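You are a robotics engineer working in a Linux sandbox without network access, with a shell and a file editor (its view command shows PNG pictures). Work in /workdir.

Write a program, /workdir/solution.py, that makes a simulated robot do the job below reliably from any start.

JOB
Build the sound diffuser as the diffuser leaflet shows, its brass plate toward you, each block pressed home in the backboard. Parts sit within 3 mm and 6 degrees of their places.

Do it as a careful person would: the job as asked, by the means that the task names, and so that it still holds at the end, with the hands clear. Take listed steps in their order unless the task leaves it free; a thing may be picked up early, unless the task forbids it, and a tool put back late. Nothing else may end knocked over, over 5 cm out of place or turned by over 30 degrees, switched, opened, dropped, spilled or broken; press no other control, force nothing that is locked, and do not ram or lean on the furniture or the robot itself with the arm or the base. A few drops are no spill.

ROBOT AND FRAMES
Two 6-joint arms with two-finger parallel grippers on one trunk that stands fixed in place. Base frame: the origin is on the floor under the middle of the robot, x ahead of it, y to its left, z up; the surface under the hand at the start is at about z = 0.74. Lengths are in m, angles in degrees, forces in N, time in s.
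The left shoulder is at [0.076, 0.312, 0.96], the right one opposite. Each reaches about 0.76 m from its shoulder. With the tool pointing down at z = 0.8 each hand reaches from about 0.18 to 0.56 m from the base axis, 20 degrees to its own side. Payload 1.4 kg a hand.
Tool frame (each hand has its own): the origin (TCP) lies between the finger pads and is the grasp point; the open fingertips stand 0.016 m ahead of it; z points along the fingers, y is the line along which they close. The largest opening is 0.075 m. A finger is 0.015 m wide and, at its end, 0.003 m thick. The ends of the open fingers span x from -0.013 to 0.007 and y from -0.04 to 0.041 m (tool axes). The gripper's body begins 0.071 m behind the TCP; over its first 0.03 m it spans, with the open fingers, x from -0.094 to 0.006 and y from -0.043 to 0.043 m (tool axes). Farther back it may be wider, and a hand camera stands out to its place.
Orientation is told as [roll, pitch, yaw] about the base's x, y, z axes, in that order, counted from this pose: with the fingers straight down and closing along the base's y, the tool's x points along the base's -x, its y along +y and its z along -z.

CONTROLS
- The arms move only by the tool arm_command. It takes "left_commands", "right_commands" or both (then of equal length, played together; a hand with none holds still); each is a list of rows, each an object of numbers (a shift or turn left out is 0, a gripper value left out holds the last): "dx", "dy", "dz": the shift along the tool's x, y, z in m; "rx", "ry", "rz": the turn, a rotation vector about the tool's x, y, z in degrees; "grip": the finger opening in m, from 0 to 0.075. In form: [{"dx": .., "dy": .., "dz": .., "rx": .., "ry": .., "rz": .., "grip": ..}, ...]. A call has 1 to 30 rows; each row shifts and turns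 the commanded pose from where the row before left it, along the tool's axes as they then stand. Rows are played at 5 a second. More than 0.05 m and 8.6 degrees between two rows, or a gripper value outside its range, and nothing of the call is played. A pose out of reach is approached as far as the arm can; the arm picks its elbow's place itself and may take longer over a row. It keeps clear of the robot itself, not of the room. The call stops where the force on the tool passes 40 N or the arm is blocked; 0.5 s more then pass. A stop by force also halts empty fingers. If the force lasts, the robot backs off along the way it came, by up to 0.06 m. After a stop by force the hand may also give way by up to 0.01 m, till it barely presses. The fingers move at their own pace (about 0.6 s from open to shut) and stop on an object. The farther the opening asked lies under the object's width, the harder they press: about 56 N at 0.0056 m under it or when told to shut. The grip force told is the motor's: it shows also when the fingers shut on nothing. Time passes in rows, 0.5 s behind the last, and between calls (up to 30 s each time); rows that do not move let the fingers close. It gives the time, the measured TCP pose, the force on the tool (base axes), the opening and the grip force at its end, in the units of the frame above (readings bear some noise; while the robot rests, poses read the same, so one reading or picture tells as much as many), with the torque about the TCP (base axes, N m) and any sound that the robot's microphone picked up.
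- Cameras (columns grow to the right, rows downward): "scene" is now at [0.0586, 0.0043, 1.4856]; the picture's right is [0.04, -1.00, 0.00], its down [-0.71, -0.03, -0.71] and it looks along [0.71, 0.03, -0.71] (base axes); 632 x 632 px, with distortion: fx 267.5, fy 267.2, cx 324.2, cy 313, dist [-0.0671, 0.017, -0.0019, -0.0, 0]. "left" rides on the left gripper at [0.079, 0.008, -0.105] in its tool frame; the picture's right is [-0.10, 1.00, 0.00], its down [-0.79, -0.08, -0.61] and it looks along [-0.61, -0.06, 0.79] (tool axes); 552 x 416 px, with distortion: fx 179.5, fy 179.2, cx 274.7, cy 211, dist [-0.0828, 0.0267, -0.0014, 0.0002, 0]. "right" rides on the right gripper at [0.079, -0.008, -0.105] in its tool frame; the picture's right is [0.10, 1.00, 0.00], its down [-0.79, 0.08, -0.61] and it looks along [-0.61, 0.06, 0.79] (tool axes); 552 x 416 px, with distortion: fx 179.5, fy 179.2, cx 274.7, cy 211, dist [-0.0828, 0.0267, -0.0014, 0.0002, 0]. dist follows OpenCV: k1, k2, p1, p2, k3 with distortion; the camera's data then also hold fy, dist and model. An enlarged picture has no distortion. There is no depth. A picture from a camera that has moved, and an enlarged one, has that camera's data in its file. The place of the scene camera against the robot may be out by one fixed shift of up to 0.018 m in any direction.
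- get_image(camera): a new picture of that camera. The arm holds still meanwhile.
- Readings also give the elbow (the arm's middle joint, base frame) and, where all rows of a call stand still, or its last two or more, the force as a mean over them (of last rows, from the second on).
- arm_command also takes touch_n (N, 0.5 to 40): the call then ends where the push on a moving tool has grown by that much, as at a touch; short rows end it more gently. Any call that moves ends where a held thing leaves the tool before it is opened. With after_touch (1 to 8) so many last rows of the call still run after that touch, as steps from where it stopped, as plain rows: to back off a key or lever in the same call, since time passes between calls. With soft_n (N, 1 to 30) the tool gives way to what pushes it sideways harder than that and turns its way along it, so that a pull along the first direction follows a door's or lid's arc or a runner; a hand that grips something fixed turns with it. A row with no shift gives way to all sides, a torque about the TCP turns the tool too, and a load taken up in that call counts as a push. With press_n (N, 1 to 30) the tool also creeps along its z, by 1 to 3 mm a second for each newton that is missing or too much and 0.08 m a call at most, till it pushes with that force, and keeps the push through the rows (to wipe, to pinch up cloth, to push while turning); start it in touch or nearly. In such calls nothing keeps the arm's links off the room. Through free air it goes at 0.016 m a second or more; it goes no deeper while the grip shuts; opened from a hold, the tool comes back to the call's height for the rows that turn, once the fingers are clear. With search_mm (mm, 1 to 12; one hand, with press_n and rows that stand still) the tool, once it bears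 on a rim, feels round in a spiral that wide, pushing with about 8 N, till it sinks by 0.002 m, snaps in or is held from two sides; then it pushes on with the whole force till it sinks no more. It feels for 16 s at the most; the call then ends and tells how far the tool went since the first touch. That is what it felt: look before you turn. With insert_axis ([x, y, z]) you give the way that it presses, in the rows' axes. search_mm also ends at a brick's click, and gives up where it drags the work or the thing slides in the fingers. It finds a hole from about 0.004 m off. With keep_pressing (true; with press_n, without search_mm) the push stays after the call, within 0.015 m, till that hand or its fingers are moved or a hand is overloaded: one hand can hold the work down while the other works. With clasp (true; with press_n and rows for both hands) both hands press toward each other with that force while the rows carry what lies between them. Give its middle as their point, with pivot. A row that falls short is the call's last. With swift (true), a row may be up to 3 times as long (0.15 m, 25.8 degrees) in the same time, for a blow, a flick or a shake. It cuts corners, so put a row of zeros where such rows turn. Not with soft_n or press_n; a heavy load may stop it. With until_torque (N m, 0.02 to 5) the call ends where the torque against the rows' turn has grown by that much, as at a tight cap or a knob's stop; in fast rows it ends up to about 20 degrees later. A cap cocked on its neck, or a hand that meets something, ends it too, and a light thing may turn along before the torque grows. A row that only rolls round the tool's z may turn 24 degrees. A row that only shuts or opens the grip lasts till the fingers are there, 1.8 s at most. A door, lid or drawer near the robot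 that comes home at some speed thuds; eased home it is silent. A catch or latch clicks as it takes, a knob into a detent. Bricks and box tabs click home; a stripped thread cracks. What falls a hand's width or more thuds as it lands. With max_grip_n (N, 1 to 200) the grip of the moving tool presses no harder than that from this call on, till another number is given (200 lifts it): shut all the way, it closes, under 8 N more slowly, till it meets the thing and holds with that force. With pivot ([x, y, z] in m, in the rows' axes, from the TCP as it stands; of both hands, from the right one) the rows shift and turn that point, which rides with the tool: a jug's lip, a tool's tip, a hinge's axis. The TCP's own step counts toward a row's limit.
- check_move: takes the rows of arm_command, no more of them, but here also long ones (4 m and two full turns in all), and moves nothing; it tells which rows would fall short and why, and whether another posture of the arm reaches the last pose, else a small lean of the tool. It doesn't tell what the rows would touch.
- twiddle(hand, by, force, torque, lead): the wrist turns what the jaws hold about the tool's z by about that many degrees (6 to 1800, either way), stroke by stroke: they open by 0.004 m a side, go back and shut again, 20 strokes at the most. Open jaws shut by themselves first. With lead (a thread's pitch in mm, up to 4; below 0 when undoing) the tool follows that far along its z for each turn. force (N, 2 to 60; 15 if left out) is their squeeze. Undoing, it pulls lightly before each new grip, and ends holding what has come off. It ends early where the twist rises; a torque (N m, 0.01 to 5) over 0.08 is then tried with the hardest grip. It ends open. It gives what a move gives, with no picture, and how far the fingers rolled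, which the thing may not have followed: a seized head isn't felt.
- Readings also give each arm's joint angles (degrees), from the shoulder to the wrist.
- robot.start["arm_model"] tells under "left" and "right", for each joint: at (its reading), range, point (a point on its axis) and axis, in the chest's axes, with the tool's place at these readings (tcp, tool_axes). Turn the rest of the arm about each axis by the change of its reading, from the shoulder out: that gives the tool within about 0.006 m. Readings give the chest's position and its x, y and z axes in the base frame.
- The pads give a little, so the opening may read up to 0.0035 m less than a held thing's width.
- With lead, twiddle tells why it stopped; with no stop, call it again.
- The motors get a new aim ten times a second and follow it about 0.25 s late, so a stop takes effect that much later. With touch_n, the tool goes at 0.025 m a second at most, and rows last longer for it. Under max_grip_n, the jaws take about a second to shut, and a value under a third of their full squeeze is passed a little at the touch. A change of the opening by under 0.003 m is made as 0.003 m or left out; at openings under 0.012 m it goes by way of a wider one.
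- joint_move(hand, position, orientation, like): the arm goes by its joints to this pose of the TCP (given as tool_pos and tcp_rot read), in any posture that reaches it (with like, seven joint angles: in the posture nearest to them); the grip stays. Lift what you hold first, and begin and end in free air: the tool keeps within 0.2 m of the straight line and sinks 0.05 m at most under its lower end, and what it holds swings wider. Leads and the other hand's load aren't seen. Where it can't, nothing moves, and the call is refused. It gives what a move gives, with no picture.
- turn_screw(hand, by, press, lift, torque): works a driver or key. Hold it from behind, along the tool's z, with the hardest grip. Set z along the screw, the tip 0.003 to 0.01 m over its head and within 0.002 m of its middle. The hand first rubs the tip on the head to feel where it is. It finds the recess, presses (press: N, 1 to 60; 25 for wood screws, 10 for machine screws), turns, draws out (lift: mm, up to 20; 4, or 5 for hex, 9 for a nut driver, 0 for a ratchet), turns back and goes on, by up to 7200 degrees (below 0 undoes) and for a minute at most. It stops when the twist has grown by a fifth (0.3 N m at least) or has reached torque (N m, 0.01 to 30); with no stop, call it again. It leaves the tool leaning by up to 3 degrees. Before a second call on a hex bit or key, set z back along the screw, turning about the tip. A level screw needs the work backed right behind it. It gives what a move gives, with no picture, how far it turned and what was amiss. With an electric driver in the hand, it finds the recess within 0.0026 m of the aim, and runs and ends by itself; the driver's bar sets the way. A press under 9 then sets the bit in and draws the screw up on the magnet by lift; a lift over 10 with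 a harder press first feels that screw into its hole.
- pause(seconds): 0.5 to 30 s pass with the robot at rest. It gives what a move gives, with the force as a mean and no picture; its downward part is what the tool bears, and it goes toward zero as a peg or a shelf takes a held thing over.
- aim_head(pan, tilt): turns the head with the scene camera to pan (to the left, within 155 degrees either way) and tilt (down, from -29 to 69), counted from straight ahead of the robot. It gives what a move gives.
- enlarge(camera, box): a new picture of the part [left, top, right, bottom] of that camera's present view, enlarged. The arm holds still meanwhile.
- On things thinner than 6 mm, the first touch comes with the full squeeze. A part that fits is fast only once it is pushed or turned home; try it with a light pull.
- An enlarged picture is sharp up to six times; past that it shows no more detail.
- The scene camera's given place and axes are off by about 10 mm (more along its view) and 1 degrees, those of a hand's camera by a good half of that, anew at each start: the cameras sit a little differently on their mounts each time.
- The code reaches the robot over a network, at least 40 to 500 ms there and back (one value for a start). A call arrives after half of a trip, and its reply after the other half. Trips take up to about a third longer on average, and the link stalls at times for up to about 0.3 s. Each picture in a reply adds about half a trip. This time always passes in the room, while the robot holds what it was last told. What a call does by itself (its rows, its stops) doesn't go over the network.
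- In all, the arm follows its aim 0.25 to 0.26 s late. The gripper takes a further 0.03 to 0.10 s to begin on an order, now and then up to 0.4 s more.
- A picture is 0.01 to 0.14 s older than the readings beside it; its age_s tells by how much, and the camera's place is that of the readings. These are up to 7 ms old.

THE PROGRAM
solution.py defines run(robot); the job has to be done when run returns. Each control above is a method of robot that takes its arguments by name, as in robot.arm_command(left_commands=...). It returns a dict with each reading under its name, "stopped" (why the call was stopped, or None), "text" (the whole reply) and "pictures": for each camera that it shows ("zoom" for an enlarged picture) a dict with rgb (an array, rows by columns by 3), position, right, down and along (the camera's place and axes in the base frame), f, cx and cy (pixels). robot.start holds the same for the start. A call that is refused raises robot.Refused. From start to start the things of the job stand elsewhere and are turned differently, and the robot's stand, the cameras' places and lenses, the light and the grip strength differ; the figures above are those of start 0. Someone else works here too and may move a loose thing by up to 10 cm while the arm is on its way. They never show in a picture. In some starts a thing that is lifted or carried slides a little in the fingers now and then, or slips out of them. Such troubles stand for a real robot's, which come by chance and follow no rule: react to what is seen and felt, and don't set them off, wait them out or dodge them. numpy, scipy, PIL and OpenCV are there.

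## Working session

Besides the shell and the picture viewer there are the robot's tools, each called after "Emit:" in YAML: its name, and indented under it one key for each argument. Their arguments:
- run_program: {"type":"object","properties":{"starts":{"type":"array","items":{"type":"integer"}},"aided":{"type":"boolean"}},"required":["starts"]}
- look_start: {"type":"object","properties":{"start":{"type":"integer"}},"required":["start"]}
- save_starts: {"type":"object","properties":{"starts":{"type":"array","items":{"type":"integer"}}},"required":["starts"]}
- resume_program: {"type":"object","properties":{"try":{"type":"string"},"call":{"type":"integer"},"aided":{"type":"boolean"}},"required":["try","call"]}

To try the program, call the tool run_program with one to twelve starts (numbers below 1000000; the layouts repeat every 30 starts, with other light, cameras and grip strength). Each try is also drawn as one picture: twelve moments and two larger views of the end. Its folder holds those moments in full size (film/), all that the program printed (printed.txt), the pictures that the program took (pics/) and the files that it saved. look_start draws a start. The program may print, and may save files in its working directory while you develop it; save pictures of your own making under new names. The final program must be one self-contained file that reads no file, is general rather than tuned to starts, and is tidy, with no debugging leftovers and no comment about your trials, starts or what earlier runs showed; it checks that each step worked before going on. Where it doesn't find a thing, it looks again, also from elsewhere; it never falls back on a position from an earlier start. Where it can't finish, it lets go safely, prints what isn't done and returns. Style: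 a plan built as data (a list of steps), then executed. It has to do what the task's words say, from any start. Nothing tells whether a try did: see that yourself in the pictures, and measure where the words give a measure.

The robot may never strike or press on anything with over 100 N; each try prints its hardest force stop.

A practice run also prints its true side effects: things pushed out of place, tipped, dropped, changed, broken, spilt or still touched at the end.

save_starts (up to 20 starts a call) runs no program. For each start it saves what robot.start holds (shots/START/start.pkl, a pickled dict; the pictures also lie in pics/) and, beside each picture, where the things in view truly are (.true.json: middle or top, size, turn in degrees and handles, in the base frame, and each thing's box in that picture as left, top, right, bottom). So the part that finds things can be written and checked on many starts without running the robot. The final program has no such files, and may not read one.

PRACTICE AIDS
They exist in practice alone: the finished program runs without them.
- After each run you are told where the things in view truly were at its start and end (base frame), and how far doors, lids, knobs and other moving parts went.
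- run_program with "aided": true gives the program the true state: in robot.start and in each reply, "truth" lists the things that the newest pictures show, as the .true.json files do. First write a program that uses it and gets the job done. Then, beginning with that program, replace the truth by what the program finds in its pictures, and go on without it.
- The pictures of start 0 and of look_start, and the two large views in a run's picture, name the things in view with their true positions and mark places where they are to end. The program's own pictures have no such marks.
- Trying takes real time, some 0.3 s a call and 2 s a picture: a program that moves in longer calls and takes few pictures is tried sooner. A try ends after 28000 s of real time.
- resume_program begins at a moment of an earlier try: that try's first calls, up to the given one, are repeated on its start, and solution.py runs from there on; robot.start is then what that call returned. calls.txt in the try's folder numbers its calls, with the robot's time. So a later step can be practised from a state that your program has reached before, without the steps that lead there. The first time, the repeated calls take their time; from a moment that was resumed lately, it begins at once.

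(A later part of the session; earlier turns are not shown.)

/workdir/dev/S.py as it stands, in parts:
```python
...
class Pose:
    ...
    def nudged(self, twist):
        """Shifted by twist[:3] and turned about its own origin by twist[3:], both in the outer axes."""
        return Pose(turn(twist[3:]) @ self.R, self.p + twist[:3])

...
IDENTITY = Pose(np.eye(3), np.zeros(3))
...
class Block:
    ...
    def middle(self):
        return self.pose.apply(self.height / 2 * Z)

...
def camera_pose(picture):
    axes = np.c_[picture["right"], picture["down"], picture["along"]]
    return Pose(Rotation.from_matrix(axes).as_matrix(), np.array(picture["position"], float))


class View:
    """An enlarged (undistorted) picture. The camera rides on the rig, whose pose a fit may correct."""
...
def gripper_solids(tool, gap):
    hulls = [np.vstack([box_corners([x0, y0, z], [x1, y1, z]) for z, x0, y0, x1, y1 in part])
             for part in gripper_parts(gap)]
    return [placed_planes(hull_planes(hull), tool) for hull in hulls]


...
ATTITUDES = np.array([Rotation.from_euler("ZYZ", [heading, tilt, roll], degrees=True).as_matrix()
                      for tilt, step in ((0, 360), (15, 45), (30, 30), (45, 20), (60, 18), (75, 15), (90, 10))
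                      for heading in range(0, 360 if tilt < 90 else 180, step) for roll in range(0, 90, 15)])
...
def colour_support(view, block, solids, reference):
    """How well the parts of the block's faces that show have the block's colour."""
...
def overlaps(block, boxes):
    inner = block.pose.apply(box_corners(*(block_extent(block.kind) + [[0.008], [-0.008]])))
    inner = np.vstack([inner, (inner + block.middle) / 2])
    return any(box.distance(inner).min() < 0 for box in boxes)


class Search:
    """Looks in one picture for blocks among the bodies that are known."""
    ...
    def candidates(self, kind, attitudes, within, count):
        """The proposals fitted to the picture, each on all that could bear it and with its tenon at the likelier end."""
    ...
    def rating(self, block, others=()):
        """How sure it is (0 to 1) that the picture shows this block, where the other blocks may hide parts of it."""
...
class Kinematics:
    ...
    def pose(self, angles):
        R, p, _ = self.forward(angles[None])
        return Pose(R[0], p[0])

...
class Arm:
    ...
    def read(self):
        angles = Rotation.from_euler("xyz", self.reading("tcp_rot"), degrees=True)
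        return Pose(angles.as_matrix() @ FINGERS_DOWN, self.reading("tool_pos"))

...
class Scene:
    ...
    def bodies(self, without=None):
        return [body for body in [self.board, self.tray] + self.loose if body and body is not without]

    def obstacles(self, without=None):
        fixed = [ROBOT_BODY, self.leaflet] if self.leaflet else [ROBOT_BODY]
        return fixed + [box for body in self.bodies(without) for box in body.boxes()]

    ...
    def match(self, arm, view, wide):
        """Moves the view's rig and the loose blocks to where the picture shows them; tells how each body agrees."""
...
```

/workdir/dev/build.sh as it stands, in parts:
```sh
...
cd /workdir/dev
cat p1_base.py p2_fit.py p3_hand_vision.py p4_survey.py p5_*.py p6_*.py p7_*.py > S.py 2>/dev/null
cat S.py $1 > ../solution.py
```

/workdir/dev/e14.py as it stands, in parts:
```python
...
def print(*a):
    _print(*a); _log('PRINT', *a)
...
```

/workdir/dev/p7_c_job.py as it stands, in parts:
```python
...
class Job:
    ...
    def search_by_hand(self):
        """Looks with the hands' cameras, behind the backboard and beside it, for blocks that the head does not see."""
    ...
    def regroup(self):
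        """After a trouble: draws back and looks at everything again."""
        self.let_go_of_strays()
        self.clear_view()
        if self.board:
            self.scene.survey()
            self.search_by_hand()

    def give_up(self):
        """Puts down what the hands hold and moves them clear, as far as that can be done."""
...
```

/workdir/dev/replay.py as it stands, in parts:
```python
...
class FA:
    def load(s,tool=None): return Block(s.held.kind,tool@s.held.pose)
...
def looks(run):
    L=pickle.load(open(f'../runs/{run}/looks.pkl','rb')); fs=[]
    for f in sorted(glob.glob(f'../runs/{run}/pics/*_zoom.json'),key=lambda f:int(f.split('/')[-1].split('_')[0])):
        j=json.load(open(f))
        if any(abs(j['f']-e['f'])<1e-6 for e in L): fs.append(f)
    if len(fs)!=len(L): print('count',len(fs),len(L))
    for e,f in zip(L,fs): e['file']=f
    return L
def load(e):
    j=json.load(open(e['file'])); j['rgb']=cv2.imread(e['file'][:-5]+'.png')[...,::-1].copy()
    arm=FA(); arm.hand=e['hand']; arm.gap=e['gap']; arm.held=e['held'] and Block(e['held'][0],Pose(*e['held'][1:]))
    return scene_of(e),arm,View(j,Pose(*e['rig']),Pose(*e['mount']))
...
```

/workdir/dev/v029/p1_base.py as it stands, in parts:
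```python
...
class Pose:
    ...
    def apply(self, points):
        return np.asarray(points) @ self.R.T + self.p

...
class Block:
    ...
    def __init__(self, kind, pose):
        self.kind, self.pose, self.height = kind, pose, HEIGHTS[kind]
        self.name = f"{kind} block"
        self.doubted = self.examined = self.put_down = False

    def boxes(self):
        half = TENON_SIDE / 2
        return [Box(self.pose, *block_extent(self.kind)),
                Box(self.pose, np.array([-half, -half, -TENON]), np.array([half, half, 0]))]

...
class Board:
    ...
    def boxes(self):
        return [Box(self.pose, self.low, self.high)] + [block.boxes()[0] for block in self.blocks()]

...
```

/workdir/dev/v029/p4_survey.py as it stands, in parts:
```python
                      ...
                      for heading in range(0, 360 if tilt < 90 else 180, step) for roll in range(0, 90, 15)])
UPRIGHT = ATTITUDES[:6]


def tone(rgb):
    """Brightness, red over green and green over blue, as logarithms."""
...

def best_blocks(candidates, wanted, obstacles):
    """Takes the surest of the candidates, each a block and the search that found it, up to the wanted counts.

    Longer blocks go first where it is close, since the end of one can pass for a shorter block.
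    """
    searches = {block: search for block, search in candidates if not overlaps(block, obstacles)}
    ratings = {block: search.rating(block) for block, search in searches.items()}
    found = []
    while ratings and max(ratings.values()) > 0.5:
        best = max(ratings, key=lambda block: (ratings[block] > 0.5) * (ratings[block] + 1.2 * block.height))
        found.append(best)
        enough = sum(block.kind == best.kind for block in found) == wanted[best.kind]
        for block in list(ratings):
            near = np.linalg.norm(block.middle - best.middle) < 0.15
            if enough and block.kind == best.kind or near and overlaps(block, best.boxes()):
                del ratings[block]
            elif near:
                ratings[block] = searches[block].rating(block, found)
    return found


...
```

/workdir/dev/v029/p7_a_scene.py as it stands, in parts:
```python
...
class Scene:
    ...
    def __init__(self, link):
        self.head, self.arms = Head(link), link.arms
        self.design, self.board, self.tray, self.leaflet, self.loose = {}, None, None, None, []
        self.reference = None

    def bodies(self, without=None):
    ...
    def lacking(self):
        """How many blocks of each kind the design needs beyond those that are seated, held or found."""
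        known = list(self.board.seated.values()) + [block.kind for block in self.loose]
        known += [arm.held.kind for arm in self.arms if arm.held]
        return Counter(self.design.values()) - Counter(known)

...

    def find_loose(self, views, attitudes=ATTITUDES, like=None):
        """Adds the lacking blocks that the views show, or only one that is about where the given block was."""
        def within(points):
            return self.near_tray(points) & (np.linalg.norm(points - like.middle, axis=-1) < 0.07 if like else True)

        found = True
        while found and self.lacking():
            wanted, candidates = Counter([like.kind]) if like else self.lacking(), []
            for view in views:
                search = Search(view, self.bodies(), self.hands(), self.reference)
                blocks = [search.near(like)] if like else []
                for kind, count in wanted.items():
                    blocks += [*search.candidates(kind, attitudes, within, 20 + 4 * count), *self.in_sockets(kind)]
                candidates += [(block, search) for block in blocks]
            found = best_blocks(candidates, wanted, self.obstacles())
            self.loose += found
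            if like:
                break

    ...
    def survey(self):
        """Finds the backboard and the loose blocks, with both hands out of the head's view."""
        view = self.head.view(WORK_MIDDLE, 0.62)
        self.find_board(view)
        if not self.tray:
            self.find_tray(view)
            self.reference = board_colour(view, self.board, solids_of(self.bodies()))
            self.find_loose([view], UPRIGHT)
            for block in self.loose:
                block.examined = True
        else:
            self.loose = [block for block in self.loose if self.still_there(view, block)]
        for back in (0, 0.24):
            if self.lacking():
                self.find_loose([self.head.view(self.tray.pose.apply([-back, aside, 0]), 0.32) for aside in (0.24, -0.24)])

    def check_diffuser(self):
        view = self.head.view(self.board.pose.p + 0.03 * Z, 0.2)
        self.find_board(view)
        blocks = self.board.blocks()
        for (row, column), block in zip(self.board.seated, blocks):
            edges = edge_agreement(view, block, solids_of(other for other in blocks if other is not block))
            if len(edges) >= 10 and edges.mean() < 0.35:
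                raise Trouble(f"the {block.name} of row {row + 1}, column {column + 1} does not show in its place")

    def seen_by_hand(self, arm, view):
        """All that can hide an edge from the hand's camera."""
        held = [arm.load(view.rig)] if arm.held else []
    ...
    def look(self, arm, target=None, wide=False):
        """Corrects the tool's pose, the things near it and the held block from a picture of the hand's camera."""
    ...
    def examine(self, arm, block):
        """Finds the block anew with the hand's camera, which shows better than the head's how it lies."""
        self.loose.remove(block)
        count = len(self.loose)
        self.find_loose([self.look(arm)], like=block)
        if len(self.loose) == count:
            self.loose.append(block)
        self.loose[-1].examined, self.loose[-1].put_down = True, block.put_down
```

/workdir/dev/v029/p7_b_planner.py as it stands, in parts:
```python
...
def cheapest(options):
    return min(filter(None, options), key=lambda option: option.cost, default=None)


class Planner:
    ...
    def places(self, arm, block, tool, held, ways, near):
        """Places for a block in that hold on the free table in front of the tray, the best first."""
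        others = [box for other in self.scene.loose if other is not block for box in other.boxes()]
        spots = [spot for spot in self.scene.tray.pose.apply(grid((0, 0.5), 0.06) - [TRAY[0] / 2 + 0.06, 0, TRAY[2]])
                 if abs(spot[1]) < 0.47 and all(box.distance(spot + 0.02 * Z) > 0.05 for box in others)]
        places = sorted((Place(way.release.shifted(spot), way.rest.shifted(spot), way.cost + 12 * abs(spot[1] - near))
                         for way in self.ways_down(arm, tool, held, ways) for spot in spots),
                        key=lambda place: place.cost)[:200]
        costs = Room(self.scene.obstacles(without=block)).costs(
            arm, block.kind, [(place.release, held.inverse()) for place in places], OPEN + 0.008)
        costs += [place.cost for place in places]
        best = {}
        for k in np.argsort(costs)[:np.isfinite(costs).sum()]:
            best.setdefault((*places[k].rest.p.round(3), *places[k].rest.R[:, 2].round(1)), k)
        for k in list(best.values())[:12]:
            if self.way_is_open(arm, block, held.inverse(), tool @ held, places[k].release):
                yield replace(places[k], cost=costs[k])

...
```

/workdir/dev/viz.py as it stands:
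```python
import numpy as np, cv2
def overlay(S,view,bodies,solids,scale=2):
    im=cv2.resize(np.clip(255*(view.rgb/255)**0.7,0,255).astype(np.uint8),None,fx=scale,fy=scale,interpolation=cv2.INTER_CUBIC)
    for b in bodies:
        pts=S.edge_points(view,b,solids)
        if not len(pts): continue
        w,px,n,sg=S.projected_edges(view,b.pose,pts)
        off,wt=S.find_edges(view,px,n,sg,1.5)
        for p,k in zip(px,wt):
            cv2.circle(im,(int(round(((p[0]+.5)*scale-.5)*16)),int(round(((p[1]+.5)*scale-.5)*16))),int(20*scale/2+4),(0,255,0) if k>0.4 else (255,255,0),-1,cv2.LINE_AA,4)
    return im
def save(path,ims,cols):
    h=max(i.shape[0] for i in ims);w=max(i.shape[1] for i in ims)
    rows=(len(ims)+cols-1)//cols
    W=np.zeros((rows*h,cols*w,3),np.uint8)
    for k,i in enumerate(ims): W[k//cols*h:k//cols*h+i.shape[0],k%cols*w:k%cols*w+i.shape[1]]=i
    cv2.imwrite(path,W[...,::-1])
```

View /workdir/pics/m.png

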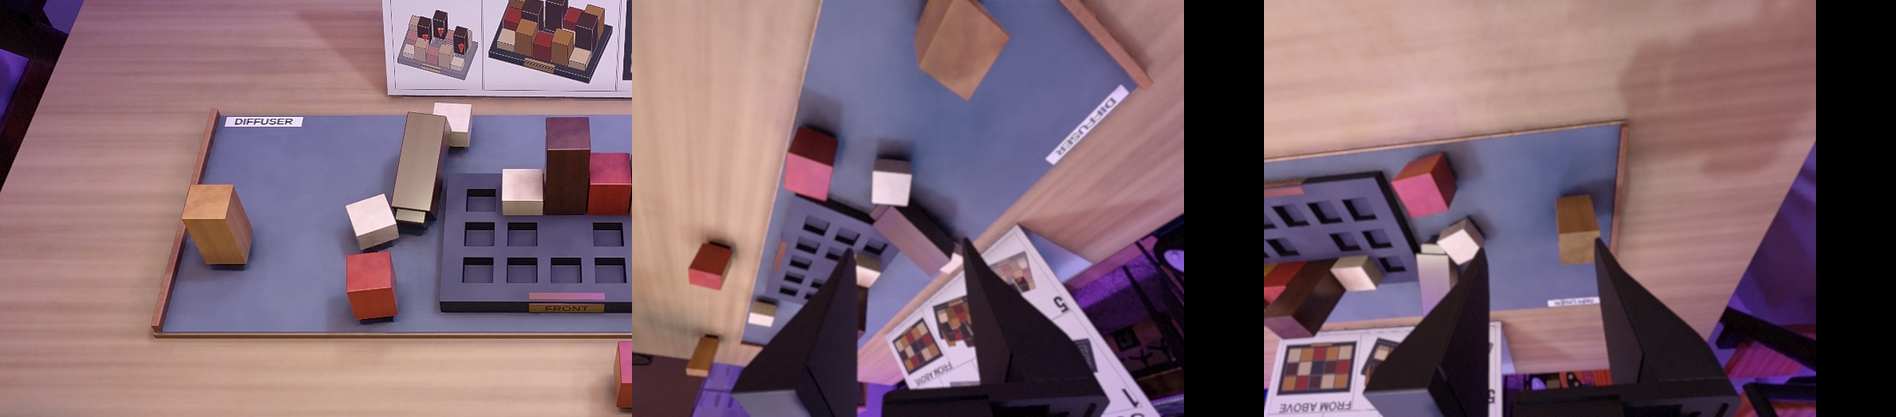

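```bash
cd /workdir/dev; export OMP_NUM_THREADS=1 OPENBLAS_NUM_THREADS=1; cat > t15.py <<'E'
from replay import *
L=looks('028_start5'); e=next(e for e in L if e['n']==245)
sc,arm,hv=load(e)
j=json.load(open('../runs/028_start5/pics/277_zoom.json')); j['rgb']=cv2.imread('../runs/028_start5/pics/277_zoom.png')[...,::-1].copy()
v=View(j,camera_pose(j).nudged(e['head_error']),IDENTITY,spacing=4.5)
sc.match(arm,hv,False)
print([(b.kind,(b.middle*1e3).round()) for b in sc.loose])
for name,view,hid in (('head',v,[]),('hand',hv,gripper_solids(hv.rig,arm.gap))):
  for drop in (False,True):
    known=[b for b in sc.bodies() if not (drop and isinstance(b,Block) and b.kind=='short' and b.middle[1]>0.05)]
    s=Search(view,known,hid,sc.reference)
    c=list(s.candidates('extra tall',ATTITUDES,sc.near_tray,24))
    r=sorted(((s.rating(b),k) for k,b in enumerate(c)),reverse=True)[:4]
    print(name,drop,[(round(a,2),(c[k].middle*1e3).round().tolist(),round(float(np.degrees(np.arccos(c[k].pose.R[2,2])))),round(colour_support(view,c[k],s.solids,sc.reference),2),overlaps(c[k],sc.obstacles())) for a,k in r])
E
python3 t15.py
```

```text
[('extra tall', array([ 530., -373.,  812.])), ('medium', array([471., 137., 787.])), ('tall', array([ 549., -298.,  800.])), ('short', array([552., 147., 774.])), ('tall', array([531., 287., 800.])), ('short', array([ 470., -224.,  774.])), ('short', array([675.,  76., 774.])), ('tall', array([ 379., -456.,  790.])), ('medium', array([ 385., -104.,  777.]))]
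head False [(np.float64(0.41), [592.0, 106.0, 770.0], 90, np.float64(0.29), False), (np.float64(0.38), [476.0, 6.0, 792.0], 90, np.float64(0.27), False), (np.float64(0.36), [507.0, -37.0, 800.0], 89, np.float64(0.24), False), (np.float64(0.35), [533.0, 2.0, 792.0], 90, np.float64(0.28), True)]
head True [(np.float64(0.52), [608.0, 105.0, 770.0], 90, np.float64(0.25), False), (np.float64(0.39), [531.0, 120.0, 812.0], 43, np.float64(0.26), False), (np.float64(0.38), [476.0, 6.0, 792.0], 90, np.float64(0.27), False), (np.float64(0.36), [507.0, -37.0, 800.0], 89, np.float64(0.24), False)]
hand False [(np.float64(0.37), [304.0, -508.0, 765.0], 88, np.float64(0.41), False), (np.float64(0.36), [625.0, 112.0, 802.0], 55, np.float64(0.41), False), (np.float64(0.34), [503.0, 30.0, 826.0], 131, np.float64(0.24), False), (np.float64(0.33), [625.0, 137.0, 804.0], 132, np.float64(0.49), False)]
hand True [(np.float64(0.45), [563.0, 121.0, 770.0], 90, np.float64(0.49), True), (np.float64(0.39), [515.0, 157.0, 810.0], 46, np.float64(0.25), True), (np.float64(0.38), [559.0, 110.0, 785.0], 73, np.float64(0.3), True), (np.float64(0.37), [304.0, -508.0, 765.0], 88, np.float64(0.41), False)]
```

```bash
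cd /workdir/dev; python3 - <<'E'
def sub(path, old, new):
    s=open(path).read(); assert s.count(old)==1,(path,old[:50],s.count(old)); open(path,'w').write(s.replace(old,new))
sub('p4_survey.py','def best_blocks(candidates, wanted, obstacles):','def best_blocks(candidates, wanted, obstacles, least):')
sub('p4_survey.py','''max(ratings.values()) > 0.5:
        best = max(ratings, key=lambda block: (ratings[block] > 0.5) *''','''max(ratings.values()) > least:
        best = max(ratings, key=lambda block: (ratings[block] > least) *''')
sub('p4_survey.py','''UPRIGHT = ATTITUDES[:6]
''','''UPRIGHT = ATTITUDES[:6]
# The ratings from which a find counts as a block, and from which it is worth a closer look.
SURE, FAINT = 0.5, 0.35
''')
sub('p1_base.py','self.doubted = self.examined = self.put_down = False','self.doubted = self.examined = self.put_down = self.faint = False')
sub('p7_a_scene.py','''        self.reference = None
''','''        self.reference, self.refuted = None, []
''')
sub('p7_a_scene.py','def find_loose(self, views, attitudes=ATTITUDES, like=None):','def find_loose(self, views, attitudes=ATTITUDES, like=None, least=SURE):')
sub('p7_a_scene.py','''            found = best_blocks(candidates, wanted, self.obstacles())
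''','''            found = best_blocks(candidates, wanted, self.obstacles() + (self.refuted if least < SURE else []), least)
''')
sub('p7_a_scene.py','''        for back in (0, 0.24):
            if self.lacking():
                self.find_loose([self.head.view(self.tray.pose.apply([-back, aside, 0]), 0.32) for aside in (0.24, -0.24)])
''','''        for back in (0, 0.24):
            if self.lacking():
                self.find_loose(self.close_views(back))

    def close_views(self, back):
        return [self.head.view(self.tray.pose.apply([-back, aside, 0]), 0.32) for aside in (0.24, -0.24)]

    def add_faint_finds(self):
        """Adds what is only faintly like a lacking block, for a hand's camera to confirm or refute."""
        count = len(self.loose)
        if self.lacking():
            self.find_loose(self.close_views(0.1), least=FAINT)
        for block in self.loose[count:]:
            block.faint = True
''')
sub('p7_a_scene.py','''        if len(self.loose) == count:
            self.loose.append(block)
        self.loose[-1].examined, self.loose[-1].put_down = True, block.put_down
''','''        if len(self.loose) == count and block.faint:
            self.refuted.append(block.boxes()[0])
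        elif len(self.loose) == count:
            self.loose.append(block)
        for found in self.loose[count:]:
            found.examined, found.put_down = True, block.put_down
''')
sub('p7_c_job.py','''            self.scene.survey()
            self.search_by_hand()
''','''            self.scene.survey()
            self.search_by_hand()
            self.scene.add_faint_finds()
''')
sub('p7_b_planner.py','''                          for place in places]
            place = cheapest(places)''','''                          for place in itertools.islice(places, 8)]
            place = cheapest(places)''')
E
cat x1b.py x2.py; grep -n "examine\|find_loose" tail.py
```

```text
_RNG = [None]; _DROP = {}
_play = Link.play
def _play2(link, arm, rows, may_stall=False):
    if _RNG[0] is None: _RNG[0] = np.random.default_rng(int(abs(link.robot.start['left_tool_pos'][0]) * 1e4) + 7); _DROP['left'] = 4
    if arm.held and _DROP.get('at') is not None:
        if _DROP['at'] < len(rows):
            rows = [dict(r) for r in rows[:_DROP['at'] + 1]] + [{'dz': 0.0}]; rows[-2]['grip'] = 0.055; _DROP['at'] = None; _DROP['left'] -= 1
            _log('INJECT drop'); link.readings = link.call('arm_command', **{arm.hand + '_commands': rows}); arm.angles = arm.angles_at(arm.read)
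            for each in [arm]: each.aim = each.aim0
            for r in rows: arm.aim = arm.aim @ Pose(turn(np.radians([r.get(k, 0) for k in ('rx', 'ry', 'rz')])), np.array([r.get(k, 0) for k in ('dx', 'dy', 'dz')]))
            if link.readings['stopped']:
                for each in link.arms: each.aim = each.read
                arm.aim_checks = np.zeros(6)
            raise Trouble('injected drop')
        _DROP['at'] -= len(rows)
    _play(link, arm, rows, may_stall)
Link.play = _play2
_wrap(Arm, 'move', before=lambda arm, *a, **k: setattr(arm, 'aim0', arm.aim))
_wrap(Scene, 'look', before=lambda *a, **k: _DROP.__setitem__('at', None))
_wrap(Scene, 'check_load', before=lambda *a, **k: _DROP.__setitem__('at', None))

_PEND = [False]; _FORCE = [0]
def _arm_drop(r, dt, job, take):
    if not take.block.standing: _FORCE[0] = 0
    _DROP['at'] = int(_RNG[0].integers(3, 10)) if _PEND[0] and take.near is None else None
    if _DROP['at'] is not None: _PEND[0] = False; _FORCE[0] = 1
_wrap(Job, 'pick', after=_arm_drop)
_tk = Planner.takes
def _tk2(self, block, near):
    takes = list(_tk(self, block, near))
    rolled = [t for t in takes if abs(t.grip.R[1, 1]) < 0.99 and t.opening < 0.06]
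    if _FORCE[0] and not block.standing and not block.put_down and rolled: return rolled
    return takes
Planner.takes = _tk2
_as = assembly
def assembly(job):
    steps = _as(job); out = []
    for k in (0, 4, 8, 11, 12):
        out += [Step('arm', lambda: (_PEND.__setitem__(0, True), _FORCE.__setitem__(0, 0))), steps[k]]
    return out + [steps[-2]]
72:_wrap(Scene, 'examine', after=lambda r, dt, s, arm, b: _log('examine', f'{dt:.1f}s', _b(b), '->', _b(s.loose[-1]), 'KEPT' * (s.loose[-1] is b)))
73:_wrap(Scene, 'find_loose', before=lambda s, *a, **k: setattr(s, '_n', len(s.loose)), after=lambda r, dt, s, *a, **k: _log(' find_loose', f'{dt:.1f}s', [_b(b) for b in s.loose[s._n:]]))
```

```bash
cd /workdir/dev; ls; cat build.sh; cat tail.py; wc -l p*.py
```

```text
S.py
a1.py
a2.py
a3.py
a4.py
a5.py
build.sh
cand0.pkl
cand1.pkl
data.py
dd.py
e1.py
e10.py
e11.py
e12.py
e12x.py
e13.py
e14.py
e2.py
e3.py
e4.py
e5.py
e6.py
e7.py
e8.py
e9.py
explib.py
explib2.py
f1.py
f2.py
f2_0.txt
f2_1.txt
f3.py
found0.pkl
found1.pkl
g1.py
g2.py
g3.py
g4.py
g5.py
g6.py
g7.py
h1.py
h2.py
h3.py
h4.py
h5.py
held_a.pkl
held_b.pkl
k1.py
k2.py
k3.py
kin.py
m1.py
m10.py
m2.py
m3.py
m4.py
m5.py
m6.py
m7.py
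m8.py
m9.py
mont.py
o1.txt
o2.txt
old
p1_base.py
p2_fit.py
p3_hand_vision.py
p4_survey.py
p5_arm.py
p6_plan.py
p7_a_scene.py
p7_b_planner.py
p7_c_job.py
r1.py
r2.py
r3.py
r4.py
replay.py
res.pkl
seq.py
show.sh
stat.py
t1.py
t10.py
t11.py
t12.py
t13.py
t14.py
t15.py
t2.py
t3.py
t4.py
t5.py
t6.py
t7.py
t8.py
t9.py
tail.py
v021
v024
v029
viz.py
x1.py
x1b.py
x2.py
#!/bin/sh
cd /workdir/dev
cat p1_base.py p2_fit.py p3_hand_vision.py p4_survey.py p5_*.py p6_*.py p7_*.py > S.py 2>/dev/null
cat S.py $1 > ../solution.py


import pickle, time, traceback
_L = open('log.txt', 'w'); _P = []; _N = [0]; _T = [0.0]; _TRUTH = [None]
def _log(*a):
    _L.write(f'[{_N[0]:4d} {_T[0]:6.1f}] ' + ' '.join(str(np.round(x, 1)) if isinstance(x, np.ndarray) else str(x) for x in a) + '\n'); _L.flush()
_HOME = np.array([(.45,.22),(.61,-.29),(.53,-.215),(.51,.295),(.45,-.215),(.45,.145),(.53,.22),(.53,.145),(.51,-.365),(.45,-.29),(.61,.145),(.61,.22),(.61,-.215),(.53,-.29)])
_SEEN = []; _B = [np.array([.52, -.035])]
def _odd(truth):
    j = _JOB[0]
    for t in truth:
        c = np.array(t.get('centre', [9, 9, 9]))
        if 'backboard' in t['name'] and np.linalg.norm(c[:2] - _B[0]) > .003:
            _B[0] = c[:2]; _log('ODD', t['name'], t['centre'], t['yaw'])
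        if 'block' not in t['name']: continue
        if np.linalg.norm(_HOME - c[:2], axis=1).min() < .002 and t['tilt'] < 3: continue
        if any(a.held and np.linalg.norm(a.read.p - c) < .075 and t['name'].startswith(a.held.kind) for a in j.arms): continue
        if abs(c[0] - _B[0][0]) < .06 and abs(c[1] - _B[0][1]) < .1 and t['tilt'] < 3 and t['foot_top_z'][0] < .763: continue
        if any(np.linalg.norm(c - s) < .002 for s in _SEEN): continue
        _SEEN.append(c); _log('ODD', t['name'], t['centre'], 'yaw', t['yaw'], 'tilt', t['tilt'])
class _Rec:
    def __init__(s, r): s._r = r; s.start = r.start; s.Refused = r.Refused
    def __getattr__(s, name):
        def call(**kw):
            out = getattr(s._r, name)(**kw); _N[0] += 1; _T[0] = out.get('time_s', _T[0])
            if out.get('truth') and name == 'enlarge': _TRUTH[0] = out['truth']; _odd(out['truth'])
            heard = [l for l in out['text'].split('\n') if 'heard' in l]
            if 'out of reach' in out['text']: _log('   !! OUT OF REACH', [l for l in out['text'].split('\n') if 'out of reach' in l][0][:200])
            if heard or out.get('stopped'): _log('   !!', name, heard, (out.get('stopped') or '').replace(' (left hand)', '').replace(' (right hand)', '')[:60])
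            return out
        return call
def _wrap(cls, name, before=None, after=None):
    f = getattr(cls, name)
    def g(*a, **k):
        if before: before(*a, **k)
        t = time.process_time()
        r = f(*a, **k)
        if after: after(r, time.process_time() - t, *a, **k)
        return r
    setattr(cls, name, g)
_JOB = [None]
def _held(arm):
    if not arm.held: return ''
    j = _JOB[0].scene; b = arm.load(); loc = j.board.pose.inverse() @ b.pose
    off = min((loc.p - cell_offset(c) for c in j.design), key=lambda v: np.linalg.norm(v[:2]))
    return f'held off {np.round(off*1e3,1)} rot {np.round(np.degrees(turn_vector(loc.R)),1)} tcp-in-block {np.round(arm.held.pose.inverse().p*1e3,1)}'
_wrap(Arm, 'move', after=lambda r, dt, arm, *p, **k: _log('  move', arm.hand, len(p), 'to', p[-1].p * 1e3, 'miss', (arm.tool.p - p[-1].p) * 1e3, 'F', arm.reading('force'), 'gap', arm.gap, _held(arm)))
_wrap(Arm, 'push', after=lambda r, dt, arm, p, *f, **k: _log('  push', len(f), np.array(f[-1]), 'F', arm.reading('force'), 'T', arm.reading('ft_torque') * 10, _held(arm)))
_wrap(Arm, 'set_grip', after=lambda r, dt, arm, g: _log('  grip', g, arm.gap, arm.reading('finger_force'), 'F', arm.reading('force')))
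_M = []
def _before_move(arm, *p, **k): arm._b = arm.angles
def _after_move(r, dt, arm, *p, **k):
    _M.append(dict(n=_N[0], hand=arm.hand, before=arm._b, after=arm.angles, aimed=arm.kinematics.inverse([arm.aim], arm.angles)[0][0], held=arm.held and arm.held.kind, count=len(p), miss=arm.tool.p - p[-1].p, **k))
_wrap(Arm, 'move', _before_move, _after_move)
_R = [None]
_wrap(Scene, 'match', after=lambda r, dt, *a: _R.__setitem__(0, r))
_lh = locate_held
def locate_held(view, held, solids):
    pose, sup = _lh(view, held, solids); d = held.pose.twist_to(pose)
    if sup < .7 or np.linalg.norm(pose.inverse().p - held.pose.inverse().p) > .004 or np.linalg.norm(d[3:]) > .07: _log('    LOAD', round(sup, 2), 'tib change', (pose.inverse().p - held.pose.inverse().p) * 1e3, np.degrees(d[3:]))
    return pose, sup
def _after_look(r, dt, scene, arm, *a, **k):
    r, _R[0] = _R[0] or {}, None
    _log('  look', arm.hand, f'{dt:.1f}s sup {support_of(list(r.values())):.2f} n {sum(c for c,_ in r.values())} err', arm.error[:3] * 1e3, np.degrees(arm.error[3:]), 'low', [(b.name, c, round(s, 2)) for b, (c, s) in r.items() if c > 5 and s < .55], _held(arm))
_wrap(Scene, 'look', after=_after_look)
def _b(b): return (b.kind[0], *np.round(b.pose.p * 1e3).astype(int).tolist(), round(np.degrees(b.pose.yaw))) if b.pose.R[2, 2] > .999 else (b.kind[0], 'FALLEN', np.round(b.middle * 1e3).astype(int).tolist(), np.round(b.pose.R[:, 2], 2).tolist())
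def _t(t): return f'yaw {np.degrees(t.yaw):.0f} slant {np.degrees(np.arccos(-t.R[2, 2])):.0f} z {np.round(t.R[:, 2], 2).tolist()}'
def _take(r): return (r.arm.hand, _b(r.block), _t(r.pose @ r.grip), 'tib', r.grip.p * 1e3, 'open', r.opening, f'cost {r.cost:.1f}', 'near', r.near and round(r.near, 2)) if r else ('none',)
_wrap(Planner, 'next_take', after=lambda r, dt, job, *a: _log('choose', a, f'{dt:.1f}s', *_take(r)))
_wrap(Planner, 'place_for', after=lambda r, dt, job, arm, near: _log('place_for', f'{dt:.1f}s', _b(Block(arm.held.kind, r.rest)), _t(r.release @ arm.held.pose.inverse()), f'cost {r.cost:.1f}'))
_wrap(Scene, 'survey', after=lambda r, dt, s: _log('survey', f'{dt:.1f}s', 'board', s.board.pose.p * 1e3, round(np.degrees(s.board.pose.yaw), 1), [_b(b) for b in s.loose], 'lacking', dict(s.lacking())))
_wrap(Scene, 'examine', after=lambda r, dt, s, arm, b: _log('examine', f'{dt:.1f}s', _b(b), '->', _b(s.loose[-1]), 'KEPT' * (s.loose[-1] is b)))
_wrap(Scene, 'find_loose', before=lambda s, *a, **k: setattr(s, '_n', len(s.loose)), after=lambda r, dt, s, *a, **k: _log(' find_loose', f'{dt:.1f}s', [_b(b) for b in s.loose[s._n:]]))
_wrap(Job, 'put_down', after=lambda r, dt, j, *a: _log('put at', _b(j.scene.loose[-1])))
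_ea = edge_agreement
def _check(scene):
    global edge_agreement
    def ea(view, block, solids):
        e = _ea(view, block, solids); _log('  check', _b(block), len(e), round(float(e.mean()), 2) if len(e) else None); return e
    edge_agreement = ea
_wrap(Scene, 'check_diffuser', before=_check)
for _n in ('pick', 'lower', 'press', 'regroup', 'calibrate', 'put_down', 'drag', 'set_right', 'search_by_hand', 'give_up'):
    if hasattr(Job, _n): _wrap(Job, _n, before=lambda job, *a, _n=_n: _log(_n))
def _state():
    j = _JOB[0].scene
    return dict(n=_N[0], board=(j.board.pose.R, j.board.pose.p), tray=(j.tray.pose.R, j.tray.pose.p), seated=dict(j.board.seated), design=j.design, reference=j.reference, leaflet=j.leaflet.pose.p,
                loose=[(b.kind, b.pose.R, b.pose.p) for b in j.loose], truth=_TRUTH[0], head_error=j.head.error)
_view = Arm.view
def _view2(arm, box=HAND_BOX):
    view = _view(arm, box); read = arm.kinematics.pose(arm.angles)
    if box is not HAND_BOX: return view
    _P.append(dict(_state(), hand=arm.hand, f=view.f, centre=view.centre, read=(read.R, read.p), error=arm.error, mount=(arm.mount.R, arm.mount.p), gap=arm.gap,
                   held=arm.held and (arm.held.kind, arm.held.pose.R, arm.held.pose.p), rig=(view.rig.R, view.rig.p)))
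    return view
Arm.view = _view2
_wrap(Job, '__init__', after=lambda r, dt, job, robot: _JOB.__setitem__(0, job))
_print = print
def print(*a):
    _print(*a); _log('PRINT', *a)
_MAIN = [run]
def run(robot):
    try:
        _MAIN[0](_Rec(robot))
    except Exception:
        _log(traceback.format_exc()); raise
    finally:
        pickle.dump(_P, open('looks.pkl', 'wb')); pickle.dump(_M, open('moves.pkl', 'wb'))
   243 p1_base.py
   217 p2_fit.py
   110 p3_hand_vision.py
   266 p4_survey.py
   256 p5_arm.py
   159 p6_plan.py
   230 p7_a_scene.py
   233 p7_b_planner.py
   328 p7_c_job.py
  2042 total
```

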